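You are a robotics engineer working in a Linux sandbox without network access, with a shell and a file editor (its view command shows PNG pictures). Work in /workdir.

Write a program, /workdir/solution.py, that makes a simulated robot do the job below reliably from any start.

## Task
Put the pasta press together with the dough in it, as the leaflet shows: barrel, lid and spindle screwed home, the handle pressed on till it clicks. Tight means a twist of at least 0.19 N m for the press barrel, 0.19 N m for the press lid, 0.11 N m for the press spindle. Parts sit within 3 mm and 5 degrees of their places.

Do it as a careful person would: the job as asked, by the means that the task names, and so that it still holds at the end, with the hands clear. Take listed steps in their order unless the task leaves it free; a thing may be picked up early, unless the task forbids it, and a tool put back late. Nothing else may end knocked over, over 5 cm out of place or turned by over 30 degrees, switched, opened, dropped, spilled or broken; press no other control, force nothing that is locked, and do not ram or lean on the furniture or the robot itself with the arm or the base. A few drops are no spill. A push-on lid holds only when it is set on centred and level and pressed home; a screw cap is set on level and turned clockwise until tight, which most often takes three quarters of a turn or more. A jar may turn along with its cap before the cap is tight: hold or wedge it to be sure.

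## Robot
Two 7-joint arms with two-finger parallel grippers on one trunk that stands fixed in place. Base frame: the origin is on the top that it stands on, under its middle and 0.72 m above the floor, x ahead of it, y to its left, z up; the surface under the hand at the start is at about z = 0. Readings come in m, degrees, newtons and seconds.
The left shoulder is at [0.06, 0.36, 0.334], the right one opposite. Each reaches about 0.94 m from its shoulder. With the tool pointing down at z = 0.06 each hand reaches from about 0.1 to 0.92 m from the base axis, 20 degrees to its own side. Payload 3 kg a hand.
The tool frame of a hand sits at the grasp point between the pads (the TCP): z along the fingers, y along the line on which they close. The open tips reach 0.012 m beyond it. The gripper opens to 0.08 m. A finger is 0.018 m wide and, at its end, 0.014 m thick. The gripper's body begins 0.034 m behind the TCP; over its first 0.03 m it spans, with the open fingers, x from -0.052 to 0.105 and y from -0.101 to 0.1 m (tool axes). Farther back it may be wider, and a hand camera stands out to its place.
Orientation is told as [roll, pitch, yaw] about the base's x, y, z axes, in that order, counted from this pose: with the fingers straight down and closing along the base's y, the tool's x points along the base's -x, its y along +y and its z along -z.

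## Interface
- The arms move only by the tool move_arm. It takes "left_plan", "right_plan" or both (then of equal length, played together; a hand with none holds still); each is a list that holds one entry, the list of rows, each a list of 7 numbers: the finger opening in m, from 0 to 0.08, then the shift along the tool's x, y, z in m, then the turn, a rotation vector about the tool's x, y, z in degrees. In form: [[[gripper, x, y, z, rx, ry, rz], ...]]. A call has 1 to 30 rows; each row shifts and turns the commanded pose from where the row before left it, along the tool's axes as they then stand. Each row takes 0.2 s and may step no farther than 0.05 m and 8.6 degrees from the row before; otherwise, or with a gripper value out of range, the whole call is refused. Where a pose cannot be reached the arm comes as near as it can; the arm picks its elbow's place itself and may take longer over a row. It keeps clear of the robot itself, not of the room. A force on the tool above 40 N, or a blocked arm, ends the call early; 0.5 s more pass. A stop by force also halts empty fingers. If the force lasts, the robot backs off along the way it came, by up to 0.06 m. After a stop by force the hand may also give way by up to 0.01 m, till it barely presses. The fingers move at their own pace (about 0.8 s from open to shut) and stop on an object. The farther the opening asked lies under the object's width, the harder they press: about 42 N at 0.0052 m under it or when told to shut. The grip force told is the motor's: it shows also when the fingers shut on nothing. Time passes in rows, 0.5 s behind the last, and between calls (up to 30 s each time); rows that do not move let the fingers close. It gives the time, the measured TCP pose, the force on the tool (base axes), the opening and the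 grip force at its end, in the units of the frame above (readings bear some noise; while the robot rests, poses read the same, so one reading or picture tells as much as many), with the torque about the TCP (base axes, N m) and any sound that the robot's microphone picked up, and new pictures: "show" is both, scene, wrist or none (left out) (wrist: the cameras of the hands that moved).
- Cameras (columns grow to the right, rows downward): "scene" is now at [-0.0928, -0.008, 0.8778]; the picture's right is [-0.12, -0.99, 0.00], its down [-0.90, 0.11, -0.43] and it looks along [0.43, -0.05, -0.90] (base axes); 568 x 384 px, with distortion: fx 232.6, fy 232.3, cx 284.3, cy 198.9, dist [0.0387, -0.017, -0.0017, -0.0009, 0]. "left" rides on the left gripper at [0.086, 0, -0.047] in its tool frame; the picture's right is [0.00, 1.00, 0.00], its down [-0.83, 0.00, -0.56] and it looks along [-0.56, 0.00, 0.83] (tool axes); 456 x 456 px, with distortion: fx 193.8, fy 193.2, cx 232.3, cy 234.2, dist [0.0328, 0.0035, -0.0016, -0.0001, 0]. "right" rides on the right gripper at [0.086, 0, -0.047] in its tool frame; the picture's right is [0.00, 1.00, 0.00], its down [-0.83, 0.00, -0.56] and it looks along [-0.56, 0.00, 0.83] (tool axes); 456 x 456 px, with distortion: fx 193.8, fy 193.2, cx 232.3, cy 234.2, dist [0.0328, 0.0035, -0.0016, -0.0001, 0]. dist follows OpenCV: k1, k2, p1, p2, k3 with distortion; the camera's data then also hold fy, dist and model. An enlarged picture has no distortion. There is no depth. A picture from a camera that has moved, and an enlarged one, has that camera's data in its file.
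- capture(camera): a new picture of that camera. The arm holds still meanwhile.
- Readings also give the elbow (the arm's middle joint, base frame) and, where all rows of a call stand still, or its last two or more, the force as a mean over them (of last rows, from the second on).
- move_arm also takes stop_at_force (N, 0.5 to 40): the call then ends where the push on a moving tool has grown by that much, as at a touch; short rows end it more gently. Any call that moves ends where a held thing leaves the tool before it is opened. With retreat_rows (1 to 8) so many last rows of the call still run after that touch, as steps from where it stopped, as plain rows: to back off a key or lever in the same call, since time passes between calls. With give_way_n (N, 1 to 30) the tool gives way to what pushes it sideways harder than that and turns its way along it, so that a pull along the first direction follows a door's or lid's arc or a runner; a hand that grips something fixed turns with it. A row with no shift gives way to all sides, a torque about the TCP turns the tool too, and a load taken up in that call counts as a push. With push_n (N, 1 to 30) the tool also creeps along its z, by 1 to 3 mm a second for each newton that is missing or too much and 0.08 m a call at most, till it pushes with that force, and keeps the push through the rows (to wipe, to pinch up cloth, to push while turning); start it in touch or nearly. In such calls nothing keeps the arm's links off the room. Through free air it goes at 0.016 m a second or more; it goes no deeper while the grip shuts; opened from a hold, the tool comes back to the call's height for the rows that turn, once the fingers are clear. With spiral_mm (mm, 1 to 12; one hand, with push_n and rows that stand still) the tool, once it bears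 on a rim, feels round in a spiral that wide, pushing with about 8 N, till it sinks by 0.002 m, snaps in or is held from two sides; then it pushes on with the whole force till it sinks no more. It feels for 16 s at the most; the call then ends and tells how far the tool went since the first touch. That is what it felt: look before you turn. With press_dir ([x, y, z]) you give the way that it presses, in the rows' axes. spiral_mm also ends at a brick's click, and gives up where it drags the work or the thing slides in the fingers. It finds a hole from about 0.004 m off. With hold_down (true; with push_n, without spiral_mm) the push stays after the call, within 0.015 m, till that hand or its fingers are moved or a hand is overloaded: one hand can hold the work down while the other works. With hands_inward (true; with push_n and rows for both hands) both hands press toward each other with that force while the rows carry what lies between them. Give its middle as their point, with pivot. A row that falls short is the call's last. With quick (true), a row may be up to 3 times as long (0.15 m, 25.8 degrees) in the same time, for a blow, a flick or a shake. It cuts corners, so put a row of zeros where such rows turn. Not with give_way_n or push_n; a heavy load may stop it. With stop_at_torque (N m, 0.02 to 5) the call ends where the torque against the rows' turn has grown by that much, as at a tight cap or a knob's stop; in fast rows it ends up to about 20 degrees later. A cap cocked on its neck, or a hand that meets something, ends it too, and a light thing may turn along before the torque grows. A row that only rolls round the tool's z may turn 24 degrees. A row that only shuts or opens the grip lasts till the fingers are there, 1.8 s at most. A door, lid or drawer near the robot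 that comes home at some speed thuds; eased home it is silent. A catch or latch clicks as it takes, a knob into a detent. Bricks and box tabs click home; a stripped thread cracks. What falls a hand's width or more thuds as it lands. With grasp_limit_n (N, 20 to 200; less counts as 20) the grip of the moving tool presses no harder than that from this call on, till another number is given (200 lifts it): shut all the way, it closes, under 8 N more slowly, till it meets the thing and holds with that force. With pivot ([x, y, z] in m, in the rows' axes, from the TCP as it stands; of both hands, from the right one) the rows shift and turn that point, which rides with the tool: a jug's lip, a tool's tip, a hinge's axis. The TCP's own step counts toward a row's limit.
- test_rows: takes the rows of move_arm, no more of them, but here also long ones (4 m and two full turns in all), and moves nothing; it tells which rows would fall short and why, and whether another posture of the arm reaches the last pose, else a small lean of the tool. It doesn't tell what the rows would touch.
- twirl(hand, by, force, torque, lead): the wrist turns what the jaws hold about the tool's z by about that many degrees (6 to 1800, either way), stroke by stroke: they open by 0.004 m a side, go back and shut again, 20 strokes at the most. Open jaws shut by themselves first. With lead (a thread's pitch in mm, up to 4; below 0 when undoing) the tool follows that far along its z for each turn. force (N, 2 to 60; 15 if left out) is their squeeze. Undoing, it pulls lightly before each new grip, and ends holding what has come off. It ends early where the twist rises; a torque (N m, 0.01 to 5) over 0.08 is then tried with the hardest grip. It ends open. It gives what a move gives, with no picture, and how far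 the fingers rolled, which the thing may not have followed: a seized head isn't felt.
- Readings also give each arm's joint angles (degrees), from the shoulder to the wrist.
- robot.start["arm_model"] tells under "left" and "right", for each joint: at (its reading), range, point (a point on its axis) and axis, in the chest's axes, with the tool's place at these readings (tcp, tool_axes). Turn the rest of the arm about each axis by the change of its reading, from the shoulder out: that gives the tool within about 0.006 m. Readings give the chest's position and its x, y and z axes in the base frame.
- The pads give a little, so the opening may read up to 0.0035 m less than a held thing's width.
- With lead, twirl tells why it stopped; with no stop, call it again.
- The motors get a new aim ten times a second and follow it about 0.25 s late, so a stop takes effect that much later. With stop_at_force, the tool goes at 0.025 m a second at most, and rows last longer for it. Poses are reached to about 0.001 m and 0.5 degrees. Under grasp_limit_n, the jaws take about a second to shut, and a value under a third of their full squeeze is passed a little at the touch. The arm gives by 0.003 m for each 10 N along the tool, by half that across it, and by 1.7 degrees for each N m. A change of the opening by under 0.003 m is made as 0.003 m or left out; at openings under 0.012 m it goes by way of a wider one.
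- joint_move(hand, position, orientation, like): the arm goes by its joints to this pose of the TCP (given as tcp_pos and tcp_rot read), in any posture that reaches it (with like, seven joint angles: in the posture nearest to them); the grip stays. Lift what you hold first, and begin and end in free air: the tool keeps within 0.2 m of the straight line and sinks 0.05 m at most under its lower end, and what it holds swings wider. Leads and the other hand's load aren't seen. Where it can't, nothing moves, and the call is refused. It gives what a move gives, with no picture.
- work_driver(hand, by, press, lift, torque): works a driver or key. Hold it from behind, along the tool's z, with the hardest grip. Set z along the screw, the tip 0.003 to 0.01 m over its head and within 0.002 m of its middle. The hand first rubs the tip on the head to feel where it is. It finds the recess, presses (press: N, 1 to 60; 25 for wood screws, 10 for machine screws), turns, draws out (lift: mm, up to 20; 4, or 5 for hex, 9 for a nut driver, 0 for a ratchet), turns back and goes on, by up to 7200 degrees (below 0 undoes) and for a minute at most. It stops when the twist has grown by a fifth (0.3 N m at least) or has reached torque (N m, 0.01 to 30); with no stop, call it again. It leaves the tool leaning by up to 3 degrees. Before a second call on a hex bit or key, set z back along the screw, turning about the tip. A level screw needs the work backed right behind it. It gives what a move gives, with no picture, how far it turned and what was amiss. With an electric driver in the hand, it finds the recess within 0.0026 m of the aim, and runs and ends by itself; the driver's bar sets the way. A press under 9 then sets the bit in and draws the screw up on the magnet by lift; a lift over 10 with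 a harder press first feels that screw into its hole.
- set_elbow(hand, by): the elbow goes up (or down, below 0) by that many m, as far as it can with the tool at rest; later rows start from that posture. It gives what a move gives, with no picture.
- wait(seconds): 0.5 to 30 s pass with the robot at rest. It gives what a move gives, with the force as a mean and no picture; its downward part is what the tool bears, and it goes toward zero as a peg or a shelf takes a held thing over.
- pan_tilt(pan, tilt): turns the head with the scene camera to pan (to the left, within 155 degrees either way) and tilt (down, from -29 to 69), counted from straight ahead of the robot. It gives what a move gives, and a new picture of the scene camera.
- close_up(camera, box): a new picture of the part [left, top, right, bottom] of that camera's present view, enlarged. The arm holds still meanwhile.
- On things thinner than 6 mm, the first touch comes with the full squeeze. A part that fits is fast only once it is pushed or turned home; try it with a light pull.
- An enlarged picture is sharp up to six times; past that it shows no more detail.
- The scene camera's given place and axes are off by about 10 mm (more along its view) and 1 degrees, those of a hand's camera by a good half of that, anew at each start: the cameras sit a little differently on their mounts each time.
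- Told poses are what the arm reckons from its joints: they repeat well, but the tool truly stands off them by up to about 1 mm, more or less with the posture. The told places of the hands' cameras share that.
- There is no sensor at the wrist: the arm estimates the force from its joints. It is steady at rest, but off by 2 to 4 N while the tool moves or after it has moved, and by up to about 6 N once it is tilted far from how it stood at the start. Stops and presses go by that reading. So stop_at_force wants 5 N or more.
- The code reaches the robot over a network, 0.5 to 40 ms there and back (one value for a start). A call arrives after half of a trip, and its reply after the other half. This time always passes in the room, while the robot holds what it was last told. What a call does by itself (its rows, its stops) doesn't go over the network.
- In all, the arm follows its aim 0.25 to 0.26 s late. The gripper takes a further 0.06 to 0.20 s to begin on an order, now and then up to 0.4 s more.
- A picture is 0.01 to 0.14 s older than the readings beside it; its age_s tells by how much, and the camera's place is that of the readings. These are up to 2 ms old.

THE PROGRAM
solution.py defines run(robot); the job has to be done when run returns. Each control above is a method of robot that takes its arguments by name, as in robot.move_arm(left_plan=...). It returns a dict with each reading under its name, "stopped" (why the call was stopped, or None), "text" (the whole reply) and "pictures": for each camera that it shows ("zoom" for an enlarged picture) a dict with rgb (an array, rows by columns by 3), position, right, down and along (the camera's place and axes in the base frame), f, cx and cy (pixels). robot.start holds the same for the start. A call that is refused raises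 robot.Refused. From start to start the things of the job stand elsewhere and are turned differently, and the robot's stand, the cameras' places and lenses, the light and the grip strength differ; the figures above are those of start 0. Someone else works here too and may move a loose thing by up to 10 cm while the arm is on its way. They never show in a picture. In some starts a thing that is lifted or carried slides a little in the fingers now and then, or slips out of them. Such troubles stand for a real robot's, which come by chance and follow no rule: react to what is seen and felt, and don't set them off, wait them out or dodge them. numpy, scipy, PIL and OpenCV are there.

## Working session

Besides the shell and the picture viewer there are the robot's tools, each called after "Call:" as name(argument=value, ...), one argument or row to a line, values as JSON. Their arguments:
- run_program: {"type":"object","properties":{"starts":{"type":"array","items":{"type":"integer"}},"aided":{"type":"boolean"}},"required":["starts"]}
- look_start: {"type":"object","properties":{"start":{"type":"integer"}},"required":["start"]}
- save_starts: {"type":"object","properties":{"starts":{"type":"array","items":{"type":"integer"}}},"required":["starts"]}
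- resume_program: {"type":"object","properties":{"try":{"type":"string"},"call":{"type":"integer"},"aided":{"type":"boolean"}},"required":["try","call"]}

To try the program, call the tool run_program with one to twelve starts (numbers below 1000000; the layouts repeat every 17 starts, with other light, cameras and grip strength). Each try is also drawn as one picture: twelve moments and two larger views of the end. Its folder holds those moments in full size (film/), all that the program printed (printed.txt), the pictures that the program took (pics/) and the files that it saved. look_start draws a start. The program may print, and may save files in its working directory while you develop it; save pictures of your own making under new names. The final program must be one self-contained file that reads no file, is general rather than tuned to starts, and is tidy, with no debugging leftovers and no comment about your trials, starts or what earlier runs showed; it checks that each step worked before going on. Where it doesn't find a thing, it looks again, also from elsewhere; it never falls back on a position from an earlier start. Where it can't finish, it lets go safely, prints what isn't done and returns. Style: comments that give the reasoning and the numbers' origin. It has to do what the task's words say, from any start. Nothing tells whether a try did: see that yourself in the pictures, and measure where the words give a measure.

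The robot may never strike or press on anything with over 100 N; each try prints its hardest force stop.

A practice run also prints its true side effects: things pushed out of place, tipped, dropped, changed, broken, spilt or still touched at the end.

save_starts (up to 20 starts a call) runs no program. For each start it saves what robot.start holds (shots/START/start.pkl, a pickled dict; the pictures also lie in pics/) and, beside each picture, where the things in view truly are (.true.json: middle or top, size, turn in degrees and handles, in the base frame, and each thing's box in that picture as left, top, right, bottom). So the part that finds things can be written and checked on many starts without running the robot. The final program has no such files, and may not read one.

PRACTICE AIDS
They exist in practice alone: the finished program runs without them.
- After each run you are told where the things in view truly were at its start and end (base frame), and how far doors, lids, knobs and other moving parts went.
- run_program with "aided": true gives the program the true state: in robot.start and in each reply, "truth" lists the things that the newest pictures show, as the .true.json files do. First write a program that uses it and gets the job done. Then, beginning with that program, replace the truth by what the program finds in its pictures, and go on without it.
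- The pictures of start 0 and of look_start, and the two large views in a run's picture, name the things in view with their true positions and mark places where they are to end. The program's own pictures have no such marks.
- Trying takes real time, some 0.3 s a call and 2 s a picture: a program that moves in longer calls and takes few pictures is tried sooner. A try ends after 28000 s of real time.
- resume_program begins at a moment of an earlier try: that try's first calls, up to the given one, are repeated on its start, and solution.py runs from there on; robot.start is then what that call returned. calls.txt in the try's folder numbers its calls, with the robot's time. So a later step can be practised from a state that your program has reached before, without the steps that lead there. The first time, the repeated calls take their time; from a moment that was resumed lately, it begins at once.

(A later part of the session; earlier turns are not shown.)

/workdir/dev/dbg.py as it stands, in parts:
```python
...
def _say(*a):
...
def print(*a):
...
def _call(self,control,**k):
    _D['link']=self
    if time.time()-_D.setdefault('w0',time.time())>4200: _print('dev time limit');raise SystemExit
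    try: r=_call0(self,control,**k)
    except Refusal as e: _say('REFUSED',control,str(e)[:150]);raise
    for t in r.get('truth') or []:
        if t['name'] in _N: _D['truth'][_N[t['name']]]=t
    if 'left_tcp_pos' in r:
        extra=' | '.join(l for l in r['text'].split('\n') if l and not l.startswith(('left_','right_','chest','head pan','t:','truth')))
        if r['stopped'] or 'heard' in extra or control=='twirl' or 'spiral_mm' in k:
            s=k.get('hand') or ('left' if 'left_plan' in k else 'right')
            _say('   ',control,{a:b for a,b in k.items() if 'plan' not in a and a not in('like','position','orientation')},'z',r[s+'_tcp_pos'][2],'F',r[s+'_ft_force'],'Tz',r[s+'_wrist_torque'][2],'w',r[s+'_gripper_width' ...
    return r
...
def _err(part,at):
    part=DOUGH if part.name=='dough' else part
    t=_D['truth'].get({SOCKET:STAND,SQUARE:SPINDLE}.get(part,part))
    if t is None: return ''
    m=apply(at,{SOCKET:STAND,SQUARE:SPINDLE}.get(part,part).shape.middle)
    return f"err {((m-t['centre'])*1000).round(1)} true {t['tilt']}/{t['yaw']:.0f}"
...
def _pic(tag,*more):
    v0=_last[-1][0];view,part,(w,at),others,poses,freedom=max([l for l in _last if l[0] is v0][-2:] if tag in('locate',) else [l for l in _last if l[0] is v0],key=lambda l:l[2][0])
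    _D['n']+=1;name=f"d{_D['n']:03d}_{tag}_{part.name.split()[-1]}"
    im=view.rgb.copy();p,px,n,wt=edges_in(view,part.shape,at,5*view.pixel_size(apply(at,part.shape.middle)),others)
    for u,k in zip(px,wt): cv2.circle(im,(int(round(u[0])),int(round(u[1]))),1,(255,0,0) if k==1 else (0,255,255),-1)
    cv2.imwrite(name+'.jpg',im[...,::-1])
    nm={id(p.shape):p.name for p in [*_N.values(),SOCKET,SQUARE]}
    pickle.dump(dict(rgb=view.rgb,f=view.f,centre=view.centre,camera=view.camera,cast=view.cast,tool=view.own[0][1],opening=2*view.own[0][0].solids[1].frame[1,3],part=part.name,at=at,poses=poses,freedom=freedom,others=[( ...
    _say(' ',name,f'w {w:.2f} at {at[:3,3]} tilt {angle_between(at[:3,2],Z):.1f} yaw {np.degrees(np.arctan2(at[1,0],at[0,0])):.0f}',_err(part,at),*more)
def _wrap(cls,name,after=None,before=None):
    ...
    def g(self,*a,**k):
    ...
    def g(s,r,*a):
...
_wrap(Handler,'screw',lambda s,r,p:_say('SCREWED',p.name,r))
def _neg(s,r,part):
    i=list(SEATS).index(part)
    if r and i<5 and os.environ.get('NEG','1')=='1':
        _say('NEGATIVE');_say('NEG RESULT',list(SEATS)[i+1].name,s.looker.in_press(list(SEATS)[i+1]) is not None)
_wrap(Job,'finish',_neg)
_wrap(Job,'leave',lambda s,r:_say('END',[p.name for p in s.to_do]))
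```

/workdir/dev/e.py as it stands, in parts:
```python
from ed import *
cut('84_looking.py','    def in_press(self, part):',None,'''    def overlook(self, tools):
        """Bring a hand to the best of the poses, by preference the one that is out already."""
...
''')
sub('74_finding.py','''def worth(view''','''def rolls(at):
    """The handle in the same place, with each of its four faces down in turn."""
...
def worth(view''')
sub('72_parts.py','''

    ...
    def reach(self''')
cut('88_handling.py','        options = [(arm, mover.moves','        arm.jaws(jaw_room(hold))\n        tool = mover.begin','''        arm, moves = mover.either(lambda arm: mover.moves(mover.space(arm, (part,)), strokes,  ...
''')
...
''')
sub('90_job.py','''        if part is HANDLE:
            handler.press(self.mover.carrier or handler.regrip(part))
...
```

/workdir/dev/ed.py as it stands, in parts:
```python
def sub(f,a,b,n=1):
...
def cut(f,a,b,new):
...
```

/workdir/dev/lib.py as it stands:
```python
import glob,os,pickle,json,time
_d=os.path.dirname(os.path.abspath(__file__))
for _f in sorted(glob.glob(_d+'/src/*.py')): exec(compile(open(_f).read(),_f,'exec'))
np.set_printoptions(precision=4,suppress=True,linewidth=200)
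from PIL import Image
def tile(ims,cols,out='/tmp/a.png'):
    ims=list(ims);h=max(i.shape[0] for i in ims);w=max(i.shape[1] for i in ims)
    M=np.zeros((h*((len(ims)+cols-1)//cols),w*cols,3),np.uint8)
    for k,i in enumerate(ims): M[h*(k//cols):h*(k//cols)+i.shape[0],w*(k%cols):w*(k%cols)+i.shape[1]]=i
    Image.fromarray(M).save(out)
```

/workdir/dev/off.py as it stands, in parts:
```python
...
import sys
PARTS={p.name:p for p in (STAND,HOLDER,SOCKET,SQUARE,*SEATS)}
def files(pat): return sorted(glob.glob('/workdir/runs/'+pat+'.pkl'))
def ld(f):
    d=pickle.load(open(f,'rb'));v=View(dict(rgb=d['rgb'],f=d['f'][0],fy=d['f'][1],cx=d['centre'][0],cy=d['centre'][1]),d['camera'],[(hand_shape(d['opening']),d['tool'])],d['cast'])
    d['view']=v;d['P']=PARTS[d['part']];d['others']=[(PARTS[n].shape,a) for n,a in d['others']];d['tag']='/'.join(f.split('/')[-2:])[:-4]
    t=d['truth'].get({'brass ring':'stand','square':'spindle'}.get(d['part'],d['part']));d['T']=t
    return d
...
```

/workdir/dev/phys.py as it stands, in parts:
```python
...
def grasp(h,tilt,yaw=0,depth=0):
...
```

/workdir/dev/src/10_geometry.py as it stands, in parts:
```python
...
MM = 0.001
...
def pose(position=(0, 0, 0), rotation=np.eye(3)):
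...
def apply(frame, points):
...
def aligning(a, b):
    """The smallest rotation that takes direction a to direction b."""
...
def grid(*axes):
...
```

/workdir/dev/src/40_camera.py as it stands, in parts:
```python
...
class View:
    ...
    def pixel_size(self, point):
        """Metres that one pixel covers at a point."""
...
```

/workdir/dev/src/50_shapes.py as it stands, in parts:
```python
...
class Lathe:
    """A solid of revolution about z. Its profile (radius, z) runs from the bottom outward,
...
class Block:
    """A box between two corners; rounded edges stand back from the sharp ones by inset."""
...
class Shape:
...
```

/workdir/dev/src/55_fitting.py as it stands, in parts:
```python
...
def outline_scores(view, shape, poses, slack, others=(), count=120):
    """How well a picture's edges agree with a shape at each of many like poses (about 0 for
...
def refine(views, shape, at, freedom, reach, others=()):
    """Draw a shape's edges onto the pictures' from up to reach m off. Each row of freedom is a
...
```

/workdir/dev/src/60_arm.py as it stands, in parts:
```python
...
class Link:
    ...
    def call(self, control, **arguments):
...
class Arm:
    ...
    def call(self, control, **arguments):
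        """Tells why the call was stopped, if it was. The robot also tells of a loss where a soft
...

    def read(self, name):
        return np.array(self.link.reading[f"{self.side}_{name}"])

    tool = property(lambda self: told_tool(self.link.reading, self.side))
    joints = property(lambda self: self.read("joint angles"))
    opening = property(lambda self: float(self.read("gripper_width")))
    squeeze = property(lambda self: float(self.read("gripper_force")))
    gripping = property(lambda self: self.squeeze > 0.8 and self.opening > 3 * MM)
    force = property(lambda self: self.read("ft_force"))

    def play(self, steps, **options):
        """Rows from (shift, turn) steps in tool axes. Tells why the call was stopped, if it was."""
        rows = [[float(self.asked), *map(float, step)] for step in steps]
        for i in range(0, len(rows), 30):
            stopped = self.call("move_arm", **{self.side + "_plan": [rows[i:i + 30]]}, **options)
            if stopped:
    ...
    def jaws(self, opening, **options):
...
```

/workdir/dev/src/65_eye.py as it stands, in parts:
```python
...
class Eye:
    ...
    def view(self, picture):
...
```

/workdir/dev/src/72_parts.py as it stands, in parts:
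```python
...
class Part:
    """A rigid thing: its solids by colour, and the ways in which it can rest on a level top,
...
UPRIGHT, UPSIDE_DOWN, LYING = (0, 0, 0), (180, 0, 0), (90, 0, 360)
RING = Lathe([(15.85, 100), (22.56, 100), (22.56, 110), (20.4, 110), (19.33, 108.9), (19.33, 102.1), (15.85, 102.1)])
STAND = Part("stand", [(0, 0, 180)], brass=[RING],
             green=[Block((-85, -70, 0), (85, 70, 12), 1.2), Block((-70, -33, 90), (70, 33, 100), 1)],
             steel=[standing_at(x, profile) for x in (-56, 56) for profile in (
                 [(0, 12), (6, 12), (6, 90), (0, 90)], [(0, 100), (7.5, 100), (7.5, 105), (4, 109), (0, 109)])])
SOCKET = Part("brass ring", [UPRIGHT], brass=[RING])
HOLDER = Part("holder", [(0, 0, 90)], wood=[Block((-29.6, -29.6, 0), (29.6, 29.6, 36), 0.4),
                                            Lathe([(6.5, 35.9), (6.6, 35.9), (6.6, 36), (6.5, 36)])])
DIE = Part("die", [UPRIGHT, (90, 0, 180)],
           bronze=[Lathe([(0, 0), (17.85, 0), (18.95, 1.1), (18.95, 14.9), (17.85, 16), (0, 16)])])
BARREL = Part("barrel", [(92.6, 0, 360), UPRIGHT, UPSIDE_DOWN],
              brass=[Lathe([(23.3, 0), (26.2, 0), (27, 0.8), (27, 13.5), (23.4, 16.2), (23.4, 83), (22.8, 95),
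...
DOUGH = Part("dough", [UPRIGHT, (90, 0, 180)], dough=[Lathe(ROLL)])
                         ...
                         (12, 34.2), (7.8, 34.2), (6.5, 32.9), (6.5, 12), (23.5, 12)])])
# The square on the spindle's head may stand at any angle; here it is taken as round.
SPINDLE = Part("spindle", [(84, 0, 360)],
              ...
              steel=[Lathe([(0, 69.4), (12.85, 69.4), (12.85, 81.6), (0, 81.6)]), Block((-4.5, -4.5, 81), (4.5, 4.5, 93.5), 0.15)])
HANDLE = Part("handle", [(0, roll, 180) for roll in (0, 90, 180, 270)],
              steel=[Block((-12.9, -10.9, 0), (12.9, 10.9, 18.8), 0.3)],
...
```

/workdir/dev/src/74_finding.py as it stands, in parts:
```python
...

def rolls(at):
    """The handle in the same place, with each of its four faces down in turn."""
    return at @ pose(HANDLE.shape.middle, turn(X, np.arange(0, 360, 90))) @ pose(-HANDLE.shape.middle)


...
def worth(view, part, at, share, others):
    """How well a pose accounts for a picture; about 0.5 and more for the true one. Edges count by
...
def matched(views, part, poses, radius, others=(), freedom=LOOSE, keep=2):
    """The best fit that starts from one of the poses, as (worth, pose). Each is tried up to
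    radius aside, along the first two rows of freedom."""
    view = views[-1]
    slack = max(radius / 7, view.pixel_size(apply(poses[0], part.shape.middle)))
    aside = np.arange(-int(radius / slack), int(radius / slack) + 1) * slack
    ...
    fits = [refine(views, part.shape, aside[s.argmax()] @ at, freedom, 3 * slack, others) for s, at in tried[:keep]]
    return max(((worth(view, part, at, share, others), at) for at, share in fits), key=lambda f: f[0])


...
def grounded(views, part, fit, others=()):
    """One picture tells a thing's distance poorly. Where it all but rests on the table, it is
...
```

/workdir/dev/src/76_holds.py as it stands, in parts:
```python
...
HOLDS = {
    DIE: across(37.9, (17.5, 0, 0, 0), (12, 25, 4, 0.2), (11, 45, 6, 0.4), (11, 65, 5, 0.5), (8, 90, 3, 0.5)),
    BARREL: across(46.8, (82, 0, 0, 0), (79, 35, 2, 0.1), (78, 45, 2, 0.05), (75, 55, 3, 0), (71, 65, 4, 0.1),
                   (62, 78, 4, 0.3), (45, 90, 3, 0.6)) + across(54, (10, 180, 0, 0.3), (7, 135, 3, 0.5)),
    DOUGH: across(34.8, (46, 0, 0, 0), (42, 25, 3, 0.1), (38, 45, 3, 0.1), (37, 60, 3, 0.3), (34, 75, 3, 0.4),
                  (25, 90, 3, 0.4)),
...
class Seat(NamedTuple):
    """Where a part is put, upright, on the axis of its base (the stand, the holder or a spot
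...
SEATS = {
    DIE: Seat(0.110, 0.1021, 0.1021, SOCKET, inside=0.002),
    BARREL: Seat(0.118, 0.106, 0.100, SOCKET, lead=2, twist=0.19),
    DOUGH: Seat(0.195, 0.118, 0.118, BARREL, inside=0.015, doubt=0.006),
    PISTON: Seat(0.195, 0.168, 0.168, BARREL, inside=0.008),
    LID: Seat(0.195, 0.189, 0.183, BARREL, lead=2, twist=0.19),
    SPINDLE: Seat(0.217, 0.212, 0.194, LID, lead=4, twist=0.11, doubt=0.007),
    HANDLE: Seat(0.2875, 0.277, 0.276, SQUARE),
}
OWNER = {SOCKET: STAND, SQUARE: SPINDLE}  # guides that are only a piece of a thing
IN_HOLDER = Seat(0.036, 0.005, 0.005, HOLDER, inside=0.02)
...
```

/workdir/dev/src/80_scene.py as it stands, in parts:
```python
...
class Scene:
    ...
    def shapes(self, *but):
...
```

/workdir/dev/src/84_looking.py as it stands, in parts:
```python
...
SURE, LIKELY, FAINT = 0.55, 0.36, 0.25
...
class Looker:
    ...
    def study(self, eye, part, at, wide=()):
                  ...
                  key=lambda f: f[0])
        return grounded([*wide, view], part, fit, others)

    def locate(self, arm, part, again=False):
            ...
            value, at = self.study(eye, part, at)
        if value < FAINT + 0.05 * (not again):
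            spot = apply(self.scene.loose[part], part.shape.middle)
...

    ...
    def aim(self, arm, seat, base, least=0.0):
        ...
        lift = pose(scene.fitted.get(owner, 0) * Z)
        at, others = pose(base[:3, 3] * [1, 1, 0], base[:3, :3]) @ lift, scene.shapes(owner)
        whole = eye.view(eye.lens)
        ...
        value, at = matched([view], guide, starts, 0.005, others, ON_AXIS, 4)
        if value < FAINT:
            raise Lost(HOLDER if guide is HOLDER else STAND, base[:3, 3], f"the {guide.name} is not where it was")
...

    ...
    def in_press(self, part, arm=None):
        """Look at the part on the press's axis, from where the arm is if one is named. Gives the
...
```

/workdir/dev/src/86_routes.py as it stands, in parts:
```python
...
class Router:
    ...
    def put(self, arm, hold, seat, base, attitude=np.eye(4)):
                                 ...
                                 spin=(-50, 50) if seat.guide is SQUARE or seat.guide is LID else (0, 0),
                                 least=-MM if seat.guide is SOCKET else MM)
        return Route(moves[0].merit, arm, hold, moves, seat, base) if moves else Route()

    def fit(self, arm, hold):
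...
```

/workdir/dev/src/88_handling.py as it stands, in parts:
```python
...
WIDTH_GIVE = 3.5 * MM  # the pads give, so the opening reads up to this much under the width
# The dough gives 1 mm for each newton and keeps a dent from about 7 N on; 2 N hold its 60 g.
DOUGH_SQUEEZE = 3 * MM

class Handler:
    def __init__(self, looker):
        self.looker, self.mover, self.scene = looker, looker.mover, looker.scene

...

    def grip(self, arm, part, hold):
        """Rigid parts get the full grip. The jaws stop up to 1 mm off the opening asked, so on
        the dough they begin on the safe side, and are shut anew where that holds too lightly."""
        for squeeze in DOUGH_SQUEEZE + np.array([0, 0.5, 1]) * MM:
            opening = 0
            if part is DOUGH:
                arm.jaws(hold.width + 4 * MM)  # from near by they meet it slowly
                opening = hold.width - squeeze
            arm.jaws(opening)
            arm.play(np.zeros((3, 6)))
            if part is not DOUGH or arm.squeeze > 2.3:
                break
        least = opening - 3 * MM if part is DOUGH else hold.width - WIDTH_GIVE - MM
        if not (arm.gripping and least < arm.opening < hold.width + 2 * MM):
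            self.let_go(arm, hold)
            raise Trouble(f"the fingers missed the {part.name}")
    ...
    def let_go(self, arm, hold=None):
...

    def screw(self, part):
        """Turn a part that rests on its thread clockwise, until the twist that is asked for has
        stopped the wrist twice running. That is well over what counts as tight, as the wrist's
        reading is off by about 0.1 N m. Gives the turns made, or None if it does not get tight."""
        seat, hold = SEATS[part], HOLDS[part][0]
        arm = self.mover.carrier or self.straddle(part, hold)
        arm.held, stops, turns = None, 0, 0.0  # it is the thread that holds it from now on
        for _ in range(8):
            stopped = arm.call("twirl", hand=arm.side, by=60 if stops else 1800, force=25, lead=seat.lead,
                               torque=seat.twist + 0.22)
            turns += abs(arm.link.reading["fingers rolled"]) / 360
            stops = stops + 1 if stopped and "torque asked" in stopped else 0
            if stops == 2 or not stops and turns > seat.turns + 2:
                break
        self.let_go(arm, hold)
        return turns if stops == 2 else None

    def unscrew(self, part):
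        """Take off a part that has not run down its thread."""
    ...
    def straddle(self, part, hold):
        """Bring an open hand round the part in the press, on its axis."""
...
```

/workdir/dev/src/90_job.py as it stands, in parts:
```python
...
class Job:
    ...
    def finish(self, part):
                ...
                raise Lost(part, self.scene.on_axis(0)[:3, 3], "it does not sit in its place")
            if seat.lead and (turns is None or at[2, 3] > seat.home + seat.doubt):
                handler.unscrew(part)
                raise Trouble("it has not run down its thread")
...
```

```bash
cd /workdir/dev; cp q.py rid.py; cat > q.py <<'E'
from rid import *
D=[ld(f) for f in files('03[0-3]_start*/d*_[hl]*_spindle')[::4]]
D=[d for d in D if d['T'] and np.linalg.norm(apply(d['at'],.047*Z)-d['T']['centre'])<.015]
A=[ridges(d['view'],d['at'],d['freedom'],d['others'])[0][0] for d in D]
for v in [(70,82,94),(69.5,82,94),(70,81.6,94),(70,82.4,94),(70,82,93.5),(70,82,94,13),(70,82,94,12.7)]:
    S=mk(*v);r=[refine([d['view']],S,a,d['freedom'],.5*MM,d['others']) for d,a in zip(D,A)]
    print(v,np.mean([x[1] for x in r]).round(3),np.mean([np.linalg.norm(apply(x[0],.047*Z)-d['T']['centre']) for x,d in zip(r,D)]).round(5))
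E
timeout 500 ./py q.py; awk '/FIRST spindle/{f=1} f' ../runs/033_start5/log.txt | sed -E "s/ +/ /g; s/ c[0-9]+\]/]/; s/'//g; s/0000000[0-9]*//g" | cut -c1-250 | sed -n '12,42p'
```

```text
(70, 82, 94) 0.707 0.00085
(69.5, 82, 94) 0.664 0.00085
(70, 81.6, 94) 0.703 0.00086
(70, 82.4, 94) 0.694 0.00103
(70, 82, 93.5) 0.71 0.00085
(70, 82, 94, 13) 0.695 0.00094
(70, 82, 94, 12.7) 0.72 0.00077
[568] lowered [-0.9 0.1 1.4] F [2.2 3.9 3. ]
[571] FIRST spindle merit -0.30 left hold p[ 0. 0. 78.] tilt 0.0 w26 q [ 60. 25. 1. 112. -0. 43. -134.] seat None 
[575] d071_locate_spindle w 0.34 at [ 0.3581 -0.182 0.0032] tilt 1.3 yaw -180 err [-1.9 -0.9 -2.2] true 0/36
[577] d072_locate_spindle w 0.45 at [ 0.3592 -0.1819 0.0044] tilt 1.5 yaw -180 err [-1.2 -0.8 -1. ] true 0/36
[584] d073_hand_spindle w 0.39 at [ 0.3595 -0.1813 0.0809] tilt 1.3 yaw 165 err [-0.1 -0.5 -0.5] true 0/36 hold p[-0.3 0.2 77.8] tilt -0.5 w26 open 0.0251 grip 40.0
[584] NEXT spindle merit -0.11 left hold p[-0.3 0.2 77.8] tilt -0.5 w26 q [ 61. -8. -13. 125. -1. 63. -134.] seat 0.217 [ 0.4017 -0.0113] 
[586] d074_hand_spindle w 0.35 at [ 0.4023 -0.0105 0.2722] tilt 0.5 yaw 177 err [-0.7 0. -1.2] true 1/48 hold p[ 0.1 0.2 77.5] tilt -0.8 w26 open 0.0251 grip 39.6
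[586] d075_aim_lid w 0.61 at [ 0.4013 -0.0121 0.1832] tilt 0.2 yaw 28 err [ 0.4 -1.1 0.3] true 0/-99
[590] d076_hand_spindle w 0.38 at [ 0.3999 -0.0112 0.2425] tilt 0.6 yaw 177 err [-0. 0.3 -0.8] true 2/48 hold p[ 0.1 0.3 77.5] tilt -0.7 w26 open 0.0251 grip 40.0
[590] d077_aim_lid w 0.63 at [ 0.4017 -0.0119 0.1831] tilt 0.2 yaw 29 err [ 0.7 -0.9 0.2] true 0/-99
[594] d078_hand_spindle w 0.38 at [ 0.401 -0.0117 0.2221] tilt 0.2 yaw 177 err [ 0.1 0.2 -0.2] true 2/48 hold p[ 0.2 0.3 77.5] tilt -0.7 w26 open 0.0251 grip 39.6
[594] d079_aim_lid w 0.63 at [ 0.4018 -0.0121 0.1834] tilt 0.2 yaw 30 err [ 0.9 -1.1 0.5] true 0/-99
[597] move_arm {stop_at_force: 6} z 0.2873 F [-2.4, 3.6, -0.4] Tz 0.02 w 0.0251 grip 40.4 stopped in row 7 (left hand): touch; s line, as far along as the tool got
[598] lowered [-0.2 0.9 -2.6] F [-2.9 6.3 1.2]
[661] twirl {hand: left, by: 1800, force: 25, lead: 4, torque: 0.33} z 0.2775 F [2.4, 2.5, -0.6] Tz 0.09 w 0.0391 grip 0.0 fingers rolled: 950.0 | strokes: 6
[711] twirl {hand: left, by: 1800, force: 25, lead: 4, torque: 0.33} z 0.2732 F [-0.7, 0.8, -1.0] Tz 0.27 w 0.0395 grip 0.1 fingers rolled: 526.0 | strokes: 5 | stopped: the twist at the wrist rose to the torque asked for
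[726] twirl {hand: left, by: 60, force: 25, lead: 4, torque: 0.33} z 0.274 F [0.7, 1.2, -0.2] Tz 0.11 w 0.0395 grip 0.1 fingers rolled: 60.0 | strokes: 1
[773] twirl {hand: left, by: 1800, force: 25, lead: 4, torque: 0.33} z 0.2755 F [0.8, 1.7, -0.9] Tz 0.16 w 0.0395 grip 0.0 fingers rolled: 216.0 | strokes: 5 | stopped: the twist at the wrist rose to the torque asked for
[780] twirl {hand: left, by: 60, force: 25, lead: 4, torque: 0.33} z 0.2754 F [1.8, 2.3, -0.8] Tz 0.11 w 0.0395 grip 0.0 fingers rolled: 60.0 | strokes: 1
[794] twirl {hand: left, by: 1800, force: 25, lead: 4, torque: 0.33} z 0.2767 F [1.7, 2.4, -0.9] Tz -0.02 w 0.0403 grip 0.0 fingers rolled: 22.0 | strokes: 2 | stopped: the twist at the wrist rose to the torque asked for
[802] twirl {hand: left, by: 60, force: 25, lead: 4, torque: 0.33} z 0.2779 F [0.3, 1.7, -1.5] Tz 0.1 w 0.0391 grip 0.0 fingers rolled: 60.0 | strokes: 1
[881] twirl {hand: left, by: 1800, force: 25, lead: 4, torque: 0.33} z 0.2837 F [1.3, 0.5, 0.8] Tz 0.13 w 0.0395 grip 0.0 fingers rolled: 707.0 | strokes: 8
[883] SCREWED spindle None
[884] d080_in_press_spindle w 0.29 at [ 0.4022 -0.0121 0.1911] tilt 1.4 yaw 28 err [ 0.1 -0.6 -3.2] true 0/-3
[887] d081_in_press_spindle w 0.26 at [ 0.4008 -0.0108 0.1917] tilt 0.7 yaw 27 err [-0.7 -0.2 -2.6] true 0/-3
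[960] twirl {hand: left, by: -1800, force: 25, lead: -4, torque: 1.0} z 0.2794 F [1.2, 1.2, 0.3] Tz 0.15 w 0.041 grip 0.1 fingers rolled: -950.0 | strokes: 6
[1019] twirl {hand: left, by: -1800, force: 25, lead: -4, torque: 1.0} z 0.2917 F [1.0, 2.0, -3.2] Tz 0.16 w 0.0258 grip 23.7 fingers rolled: -720.0 | strokes: 5 | stopped: it has come off its thread and is still held
[1021] >>> spindle: it has not run down its thread
[1023] NEXT spindle merit -0.15 left hold p[ 0. 0. 78.] tilt 0.0 w26 q [ 32. -8. 15. 125. 3. 63. 28.] seat 0.217 [ 0.4011 -0.0122] 
[1026] d082_hand_spindle w 0.34 at [ 0.401 -0.0132 0.2738] tilt 0.8 yaw -17 err [-0.3 -0. -0.5] true 1/158 hold p[-0.4 0.4 76. ] tilt -0.2 w26 open 0.0258 grip 40.1
[1026] d083_aim_lid w 0.57 at [ 0.4011 -0.0108 0.1833] tilt 0.2 yaw 27 err [0.2 0.2 0.4] true 0/-99
```

```bash
cd /workdir/runs; for f in 02[5-9]_*/log.txt 03*/log.txt; do grep -E "twirl|SCREWED" $f | grep -v "by': -" | sed -E "s/.*'by': ([0-9]+).*'lead': ([0-9]).*'torque': ([0-9.]{3,4}).* Tz ([-0-9.]+) .*rolled: ([0-9.]+)\.0 \| strokes: ([0-9]+)(.*)/\1:\5(\6,\4)\7/; s/ \| stopped: the twist at the wrist rose to the torque asked for/T/; s/.*SCREWED ([a-z]+).*/=\1;/" | tr '\n' ' ' | cut -c1-420 | sed "s|^|${f%%/*} |"; echo; done | grep -v '^$' | head -30; ls 033_start2 | grep -v '^d[0-9]' ; cat 033_start2/printed.txt | tail -20 | cut -c1-300
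```

```text
028_start0 [315 c87]     twirl {'hand': 'right', 'by': 1800, 'force': 25, 'lead': 2, 'torque': 0.41800000000000004} z 0.1811 F [-0.5, -0.3, 3.8] Tz 0.1 w 0.0705 strokes: 8T [348 c87]     twirl {'hand': 'right', 'by': 1800, 'force': 25, 'lead': 2, 'torque': 0.41800000000000004} z 0.1827 F [0.6, -0.5, 0.3] Tz 0.11 w 0.0699 strokes: 2T [385 c88]     twirl {'hand': 'right', 'by': 1800, 'force': 25, 'lead': 2, 'torque': 0.4180000000
028_start1 [692 c385]     twirl {'hand': 'right', 'by': 1800, 'force': 25, 'lead': 2, 'torque': 0.41800000000000004} z 0.1804 F [-1.7, 0.4, -0.4] Tz -0.08 w 0.0708 strokes: 8T [724 c385]     twirl {'hand': 'right', 'by': 1800, 'force': 25, 'lead': 2, 'torque': 0.41800000000000004} z 0.1828 F [-1.4, 0.2, 0.0] Tz 0.04 w 0.0699 strokes: 2T [756 c386]     twirl {'hand': 'right', 'by': 1800, 'force': 25, 'lead': 2, 'torque': 0.41800
028_start2 [326 c98]     twirl {'hand': 'left', 'by': 1800, 'force': 25, 'lead': 2, 'torque': 0.41800000000000004} z 0.1814 F [-0.8, -0.4, 2.2] Tz -0.05 w 0.0709 strokes: 7 [353 c98]     twirl {'hand': 'left', 'by': 1800, 'force': 25, 'lead': 2, 'torque': 0.41800000000000004} z 0.1819 F [-0.5, -0.7, 0.1] Tz -0.1 w 0.0712 strokes: 3T [389 c99]     twirl {'hand': 'left', 'by': 1800, 'force': 25, 'lead': 2, 'torque': 0.41800000000
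029_start0 1800:1093(8,0.0)T 60:2(2,0.1)T 1800:1052(8,0.0)T 60:1(2,-0.03)T 1800:990(7,-0.01) 1800:506(5,-0.13)T 60:16(2,0.01)T 
029_start1 1800:960(6,0.06) 1800:122(3,-0.03)T 60:1(2,-0.17)T 
029_start2 1800:970(6,-0.17) 1800:110(4,-0.09)T 60:1(2,-0.04)T 1800:1072(8,-0.09)T 60:1(2,-0.07)T 1800:1120(7,0.06) 1800:326(4,-0.06)T 60:2(2,-0.02)T 
033_start1 1800:1058(8,0.02)T 60:1(2,-0.15)T =barrel; 1800:1090(7,-0.08) 1800:1(2,0.04)T 60:1(2,-0.04)T =lid; 
033_start2 1800:1080(8,-0.05)T 60:1(2,0.01)T =barrel; 1800:1072(8,-0.11)T 60:1(2,-0.01)T =lid; 1800:1040(7,-0.01) 1800:415(5,0.04)T 60:1(2,0.01)T =spindle; 
033_start3 1800:980(6,-0.15) 1800:98(3,-0.11)T 60:1(2,-0.18)T =barrel; 1800:960(6,-0.07) 1800:107(3,-0.3)T 60:2(2,-0.14)T =lid; 
033_start5 1800:1050(7,0.02) 1800:27(2,0.09)T 60:1(2,-0.01)T =barrel; 1800:980(6,0.07) 1800:97(3,0.03)T 60:0(2,0.08)T =lid; 1800:950(6,0.09) 1800:526(5,0.27)T 60:60(1,0.11) 1800:216(5,0.16)T 60:60(1,0.11) 1800:22(2,-0.02)T 60:60(1,0.1) 1800:707(8,0.13) =spindle; 1800:1120(7,0.1) 1800:354(5,0.13)T 60:1(2,0.08)T =spindle; 
033_start6 1800:970(6,0.03) 1800:121(3,-0.04)T 60:1(2,-0.1)T =barrel; 1800:1086(8,-0.1)T 60:1(2,-0.03)T =lid; 
033_start7 1800:970(6,-0.03) 1800:94(3,0.0)T 60:2(2,0.09)T =barrel; 1800:1050(7,-0.01) 1800:21(2,-0.02)T 60:2(2,-0.05)T =lid; 
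033_start9 =barrel; 1800:1060(7,0.22) 1800:1(2,0.21)T 60:1(2,0.1)T =barrel; 
calls.txt
film
film.png
log.txt
pics
printed.txt
scene.pkl
solution.py
The press is together.
```

```bash
cd /workdir/dev; cp -r src /tmp/src_before_034; cat > /tmp/p1.py <<'E'
from ed import *
# spindle
cut('72_parts.py','# The square on the spindle','HANDLE = Part','''# The square on the spindle's head may stand at any angle; here it is taken as round. From afar its
# shank is a plain rod; from near by it shows ridges 4 mm apart.
HEAD = [(12.75, 70), (12.75, 81.9), (5, 81.9), (5, 93.7), (0, 93.7)]
SPINDLE = Part("spindle", [(84, 0, 360)], thread=[Lathe([(0, 0), (4.5, 0), (5.5, 1), (5.5, 70), *HEAD])])
RIDGED = Shape(Lathe([(0, 0), *((6 if z % 4 else 4.75, z) for z in range(0, 71, 2)), *HEAD]))
SQUARE = Part("square", [(0, 0, 90)],
              steel=[Lathe([(0, 70), *HEAD[:2], (0, 81.9)]), Block((-4.5, -4.5, 81), (4.5, 4.5, 93.8), 0.15)])
''')
sub('74_finding.py','''def rolls(at):''','''def by_ridges(view, at, freedom, others):
    """The plain rod's fit can end a ridge short or long, which puts it 4 % off in distance. So the
    ridged shape is tried nearer and farther, with its head in the same place in the picture."""
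    ray = apply(at, 0.076 * Z) - view.eye
    starts = pose(np.vstack([np.zeros(2), grid(np.linspace(-0.06, 0.06, 25), np.linspace(-MM, MM, 5))]) @ [ray, at[:3, 2]]) @ at
    apart = []
    for start in starts[np.argsort(-outline_scores(view, RIDGED, starts, 0.4 * MM, others, 300))]:
        if len(apart) < 3 and all(np.linalg.norm((start - other)[:3, 3]) > 2 * MM for other in apart):
            apart.append(start)
    return max((refine([view], RIDGED, start, freedom, 0.8 * MM, others) for start in apart), key=lambda fit: fit[1])


def rolls(at):''')
sub('74_finding.py','''    return max(((worth(view, part, at, share, others), at) for at, share in fits), key=lambda f: f[0])
''','''    value, at = max(((worth(view, part, at, share, others), at) for at, share in fits), key=lambda f: f[0])
    if part is SPINDLE and value > 0.12 and view.pixel_size(at[:3, 3]) < 0.35 * MM:
        at, share = by_ridges(view, at, freedom, others)
        value = max(value, share - 0.1)
    return value, at
''')
sub('76_holds.py','SPINDLE: Seat(0.217, 0.212, 0.194,','SPINDLE: Seat(0.217, 0.210, 0.194,')
sub('76_holds.py','HANDLE: Seat(0.2875,','HANDLE: Seat(0.2878,')
# barrel's guide
sub('72_parts.py','''DIE = Part("die", [UPRIGHT, (90, 0, 180)],
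           bronze=[Lathe([(0, 0), (17.85, 0), (18.95, 1.1), (18.95, 14.9), (17.85, 16), (0, 16)])])
''','''DISC = [(0, 0), (17.85, 0), (18.95, 1.1), (18.95, 14.9), (17.85, 16), (0, 16)]
DIE = Part("die", [UPRIGHT, (90, 0, 180)], bronze=[Lathe(DISC)])
LAID_DIE = Part("die in its ring", [UPRIGHT], bronze=[Lathe(DISC, pose(0.1021 * Z))], brass=[RING])
''')
sub('76_holds.py','0.106, 0.100, SOCKET,','0.106, 0.100, LAID_DIE,')
sub('76_holds.py','OWNER = {SOCKET: STAND, ','OWNER = {SOCKET: STAND, LAID_DIE: STAND, ')
sub('86_routes.py','least=-MM if seat.guide is SOCKET else MM','least=-MM if OWNER.get(seat.guide) is STAND else MM')
sub('84_looking.py','@ lift, scene.shapes(owner)','@ lift, scene.shapes(owner, DIE)')
# bases stand level
sub('84_looking.py','''        return grounded([*wide, view], part, fit, others)
''','''        value, at = grounded([*wide, view], part, fit, others)
        if part in (STAND, HOLDER):  # these stand level, and it is the place of their tops that counts
            at = pose(apply(at, part.shape.bounds[1] * Z) * [1, 1, 0], aligning(at[:3, 2], Z) @ at[:3, :3])
        return value, at
''')
sub('84_looking.py','if value < FAINT + 0.05 * (not again):','if value < FAINT:')
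# screwing
cut('88_handling.py','    def screw(self','    def unscrew','''    def screw(self, part):
        """Turn a part that rests on its thread clockwise, until the twist that is asked for stops
        the wrist. That is well over what counts as tight, as the wrist's reading is off by about
        0.1 N m. A stop short of the thread's length has to come twice running. Gives the turns
        made, or None where no stop came."""
        seat, hold = SEATS[part], HOLDS[part][0]
        arm = self.mover.carrier or self.straddle(part, hold)
        arm.held, stops, turns = None, 0, 0.0  # it is the thread that holds it from now on
        for _ in range(8):
            stopped = arm.call("twirl", hand=arm.side, by=1800, force=35, lead=seat.lead, torque=seat.twist + 0.22)
            turns += abs(arm.link.reading["fingers rolled"]) / 360
            stops = stops + 1 if stopped and "torque asked" in stopped else 0
            if stops == 2 or turns > seat.turns + (-0.2 if stops else 2):
                break
        self.let_go(arm, hold)
        return turns if stops else None

''')
sub('90_job.py','''            if seat.lead and (turns is None or at[2, 3] > seat.home + seat.doubt):
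''','''            # Where it is down and no stop came, the fingers have slipped round it, which takes more than the twist needed.
            if seat.lead and at[2, 3] > seat.home + seat.doubt:
''')
# dough
sub('60_arm.py','self.squeeze > 0.8','self.squeeze > 0.5')
cut('88_handling.py','# The dough gives 1 mm','\n\nclass Handler','''# The dough gives about 1 mm for each newton, less where the pads lie aslant on it, and keeps a dent
# from about 7 N on; 1.3 N hold its 60 g.
DOUGH_SQUEEZE, DOUGH_SQUEEZE_ASLANT, DOUGH_HELD = 3 * MM, 2.4 * MM, 1.3
''')
cut('88_handling.py','    def grip(self','        if not (arm.gripping and least','''    def grip(self, arm, part, hold):
        """Rigid parts get the full grip. The jaws stop up to 1 mm off the opening asked, so on
        the dough they begin on the safe side, and are shut anew where that holds too lightly."""
        aslant = 0.2 < abs(hold.grasp[2, 2]) < 0.98
        for more in np.array([0, 0.4, 0.8, 1.6]) * MM:
            opening = 0
            if part is DOUGH:
                arm.jaws(hold.width + 4 * MM)  # from near by they meet it slowly
                opening = hold.width - (DOUGH_SQUEEZE_ASLANT if aslant else DOUGH_SQUEEZE) - more
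            arm.jaws(opening)
            arm.play(np.zeros((3, 6)))
            if part is not DOUGH or arm.squeeze > DOUGH_HELD:
                break
        least = opening - 3 * MM if part is DOUGH else hold.width - WIDTH_GIVE - MM
''')
sub('./dbg.py','''def _neg(s,r,part):
    i=list(SEATS).index(part)
    if r and i<5 and os.environ.get('NEG','1')=='1':
        _say('NEGATIVE');_say('NEG RESULT',list(SEATS)[i+1].name,s.looker.in_press(list(SEATS)[i+1]) is not None)
_wrap(Job,'finish',_neg)
''','''_wrap(Handler,'grip',lambda s,r,arm,part,hold:_say('  grip',part.name,'asked',round(arm.asked,4),'open',arm.opening,'N',arm.squeeze))
''')
sub('./dbg.py',"_say('REFUSED',control,str(e)[:150])","_say('REFUSED',control,np.round(k.get('like',[])),str(e)[:200])")
s=open('dbg.py').read().replace("{SOCKET:STAND,SQUARE:SPINDLE}","OWNER").replace("SOCKET,SQUARE]}","*OWNER]}");open('dbg.py','w').write(s)
sub('./off.py','SOCKET,SQUARE,*SEATS','*OWNER,*SEATS');sub('./off.py',"{'brass ring':'stand',","{'brass ring':'stand','die in its ring':'stand',")
E
PYTHONPATH=. python3 /tmp/p1.py; ./build.sh dbg.py; W=260 ./lg 33 4 'REFUSED|FIRST barrel' 8; ls ../shots | head -30 | tr '\n' ' '; ls ../shots/3/pics
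```

```text
[130] FIRST barrel merit -2.42 right hold p[-1.4 0. 79.4] tilt -45.0 w47 q [148. 58. -55. 109. 12. 74. -32.] seat None 
[148] REFUSED joint_move joint_move was refused: it found no way there; nothing moved
[149] REFUSED joint_move joint_move was refused: it found no way there; nothing moved
[151] REFUSED joint_move joint_move was refused: it found no way there; nothing moved
[153] FIRST barrel merit -2.39 right hold p[-1.4 0. 79.4] tilt -45.0 w47 q [148. 58. -55. 109. 12. 74. -32.] seat None 
[157] REFUSED joint_move joint_move was refused: it found no way there; nothing moved
[157] REFUSED joint_move joint_move was refused: it found no way there; nothing moved
[160] FIRST barrel merit -2.45 right hold p[-1.4 0. 79.4] tilt -45.0 w47 q [148. 58. -55. 109. 12. 74. -32.] seat None 
0 1 10 11 12 13 14 15 16 2 3 4 5 6 7 8 9 000_left.json
000_left.png
000_left.true.json
000_right.json
000_right.png
000_right.true.json
000_scene.json
000_scene.png
000_scene.true.json
```

```bash
cd /workdir/dev; cat > q.py <<'E'
from lib import *
ims=[]
for s in range(17):
    im=np.array(Image.open(f'../shots/{s}/pics/000_scene.png').convert('RGB'))[40:330,20:548]
    im=cv2.resize(im,None,fx=0.76,fy=0.76,interpolation=cv2.INTER_AREA);cv2.putText(im,str(s),(3,16),0,.6,(255,0,0),2);ims.append(im)
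tile(ims,4)
E
./py q.py
```

```text
(no output)
```

View /tmp/a.png

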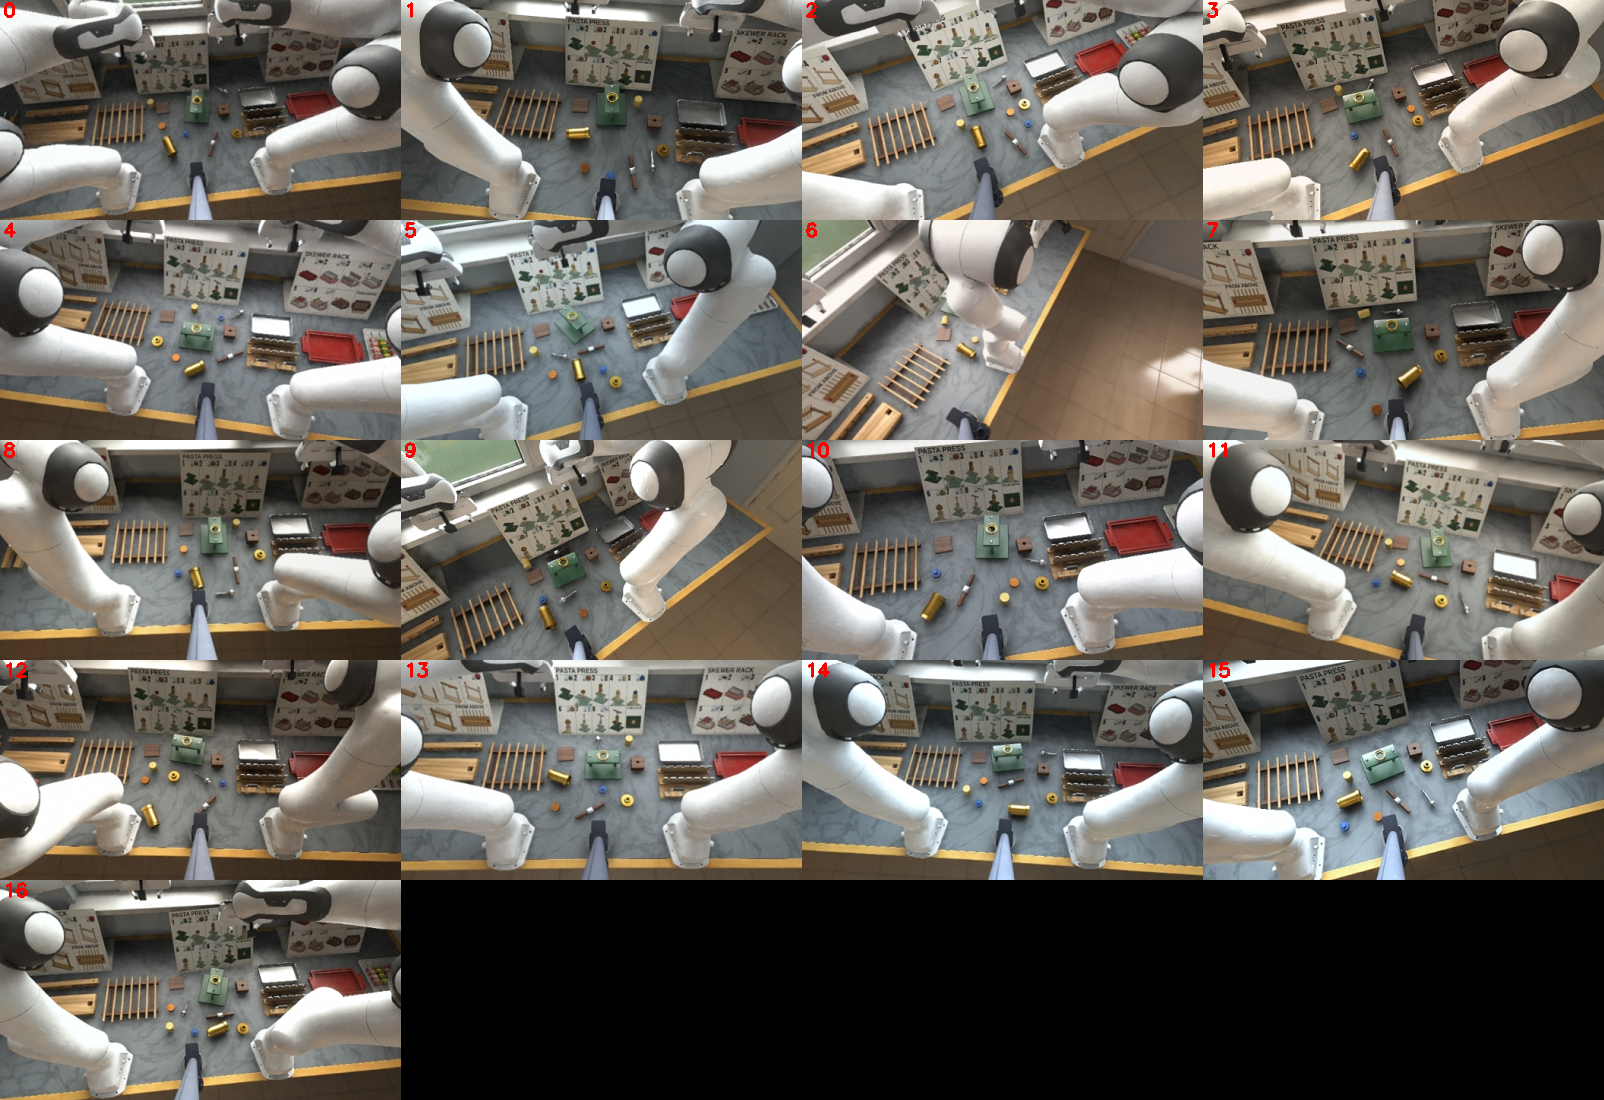

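```bash
cd /workdir/dev; ls ../runs/*/scene*.pkl | sed 's|../runs/||' | tr '\n' ' '; ls *.pkl /tmp/*.pkl 2>/dev/null| tr '\n' ' '; timeout 500 ./py pl.py 33:3:scene_fail:spindle 33:7:scene_fail:spindle 33:7:scene:dough | cut -c1-130 | grep -v "low -[0-9][0-9]" | head -40
```

```text
027_start0/scene.pkl 027_start0/scene_fail.pkl 028_start0/scene.pkl 028_start0/scene_fail.pkl 028_start1/scene.pkl 028_start1/scene_fail.pkl 028_start2/scene.pkl 028_start2/scene_fail.pkl 028_start4/scene.pkl 028_start4/scene_fail.pkl 029_start0/scene.pkl 029_start1/scene.pkl 029_start2/scene.pkl 029_start2/scene_fail.pkl 029_start4/scene.pkl 029_start4/scene_fail.pkl 031_start0/scene.pkl 031_start2/scene.pkl 031_start5/scene.pkl 032_start10/scene.pkl 032_start5/scene.pkl 032_start5/scene_fail.pkl 032_start8/scene.pkl 033_start1/scene.pkl 033_start1/scene_fail.pkl 033_start12/scene.pkl 033_start12/scene_fail.pkl 033_start2/scene.pkl 033_start3/scene.pkl 033_start3/scene_fail.pkl 033_start4/scene.pkl 033_start5/scene.pkl 033_start6/scene.pkl 033_start6/scene_fail.pkl 033_start7/scene.pkl 033_start7/scene_fail.pkl 033_start9/scene.pkl /tmp/rows.pkl /tmp/sp.pkl cal0.pkl close0.pkl fingers0.pkl mounts0.pkl mounts0f.pkl 33:3:scene_fail:spindle [ 0.4187 -0.0248  0.0056] 0.1
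[-3.  0. 79.] -40 serves False | left hand -18 low 2.1 take -inf fit -inf | right hand -18 low 2.1 take -inf fit -inf
[ 3.  0. 79.] 40 serves False | left hand -20 low 2.1 take -inf fit -inf | right hand -20 low 2.1 take -inf fit -inf
[-4.  0. 78.] -52 serves False | left hand -9 low 2.2 take -inf fit -inf | right hand -9 low 2.2 take -inf fit -inf
[ 4.  0. 78.] 52 serves False | left hand -20 low 2.2 take -inf fit -inf | right hand -20 low 2.2 take -inf fit -inf
[-4.  0. 77.] -65 serves False | left hand 6 low 2.9 take -inf fit -inf | right hand 6 low 2.9 take -inf fit -inf
[ 4.  0. 77.] 65 serves False | left hand -20 low 2.9 take -inf fit -inf | right hand -20 low 2.9 take -inf fit -inf
[-4.  0. 76.] -78 serves False | left hand -1 low 4.5 take -inf fit -inf | right hand -1 low 4.5 take -inf fit -inf
[ 4.  0. 76.] 78 serves False | left hand -1 low 4.5 take -inf fit -inf | right hand -1 low 4.5 take -inf fit -inf
[-6.  0. 35.] -90 serves False | left hand -12 low 1.8 take -inf fit -inf | right hand -12 low 1.8 take -inf fit -inf
[ 6.  0. 35.] 90 serves False | left hand 4 low 1.8 take -inf fit -inf | right hand 4 low 1.8 take -inf fit -inf
[-7.  0. 20.] -125 serves False | left hand -27 low -0.8 take -inf fit -inf | right hand -27 low -0.8 take -inf fit -inf
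[ 7.  0. 20.] 125 serves False | left hand -27 low -0.8 take -inf fit -inf | right hand -27 low -0.8 take -inf fit -inf
33:7:scene_fail:spindle [0.4939 0.0244 0.0055] 0.11
[-3.  0. 79.] -40 serves False | left hand -8 low 2.2 take -inf fit -inf | right hand -8 low 2.2 take -inf fit -inf
[ 3.  0. 79.] 40 serves False | left hand -17 low 2.2 take -inf fit -inf | right hand -17 low 2.2 take -inf fit -inf
[-4.  0. 78.] -52 serves False | left hand -11 low 2.4 take -inf fit -inf | right hand -11 low 2.4 take -inf fit -inf
[ 4.  0. 78.] 52 serves False | left hand -11 low 2.4 take -inf fit -inf | right hand -11 low 2.4 take -inf fit -inf
[-4.  0. 77.] -65 serves False | left hand -16 low 3.0 take -inf fit -inf | right hand -16 low 3.0 take -inf fit -inf
[ 4.  0. 77.] 65 serves False | left hand -16 low 3.0 take -inf fit -inf | right hand -16 low 3.0 take -inf fit -inf
[-4.  0. 76.] -78 serves False | left hand -11 low 4.6 take -inf fit -inf | right hand -11 low 4.6 take -inf fit -inf
[ 4.  0. 76.] 78 serves False | left hand -11 low 4.6 take -inf fit -inf | right hand -11 low 4.6 take -inf fit -inf
[-6.  0. 35.] -90 serves False | left hand -10 low 1.8 take -inf fit -inf | right hand -10 low 1.8 take -inf fit -inf
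[ 6.  0. 35.] 90 serves False | left hand -10 low 1.8 take -inf fit -inf | right hand -10 low 1.8 take -inf fit -inf
[-7.  0. 20.] -125 serves False | left hand -17 low -0.8 take -inf fit -inf | right hand -17 low -0.8 take -inf fit -inf
[ 7.  0. 20.] 125 serves False | left hand -9 low -0.8 take -inf fit -inf | right hand -9 low -0.8 take -inf fit -inf
33:7:scene:dough [0.4855 0.0858 0.0175] 0.0
[-1.  0. 45.] -25 serves True | left hand -16 low 5.6 take -inf fit -0.2 | right hand -16 low 5.6 take -inf fit -0.2
[ 1.  0. 45.] 25 serves True | left hand -49 low 5.6 take -inf fit -0.3 | right hand -49 low 5.6 take -inf fit -0.3
[-2.  0. 40.] -45 serves True | left hand -2 low 4.8 take -inf fit -0.2 | right hand -2 low 4.8 take -inf fit -0.2
[ 2.  0. 40.] 45 serves True | left hand -18 low 4.8 take -inf fit -0.2 | right hand -18 low 4.8 take -inf fit -0.2
[-3.  0. 38.] -60 serves True | left hand 8 low 5.2 take -inf fit -0.3 | right hand 8 low 5.2 take -inf fit -0.3
[ 3.  0. 38.] 60 serves True | left hand -4 low 5.2 take -inf fit -0.2 | right hand -4 low 5.2 take -inf fit -0.2
[-3.  0. 35.] -75 serves True | left hand 19 low 6.5 take -inf fit -0.3 | right hand 19 low 6.5 take -inf fit -0.3
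[ 3.  0. 35.] 75 serves True | left hand 12 low 6.5 take -inf fit -0.3 | right hand 12 low 6.5 take -inf fit -0.3
[-3.  0. 25.] -90 serves False | left hand -1 low 8.5 take -inf fit -inf | right hand -1 low 8.5 take -inf fit -inf
[ 3.  0. 25.] 90 serves False | left hand -1 low 8.5 take -inf fit -inf | right hand -1 low 8.5 take -inf fit -inf
```

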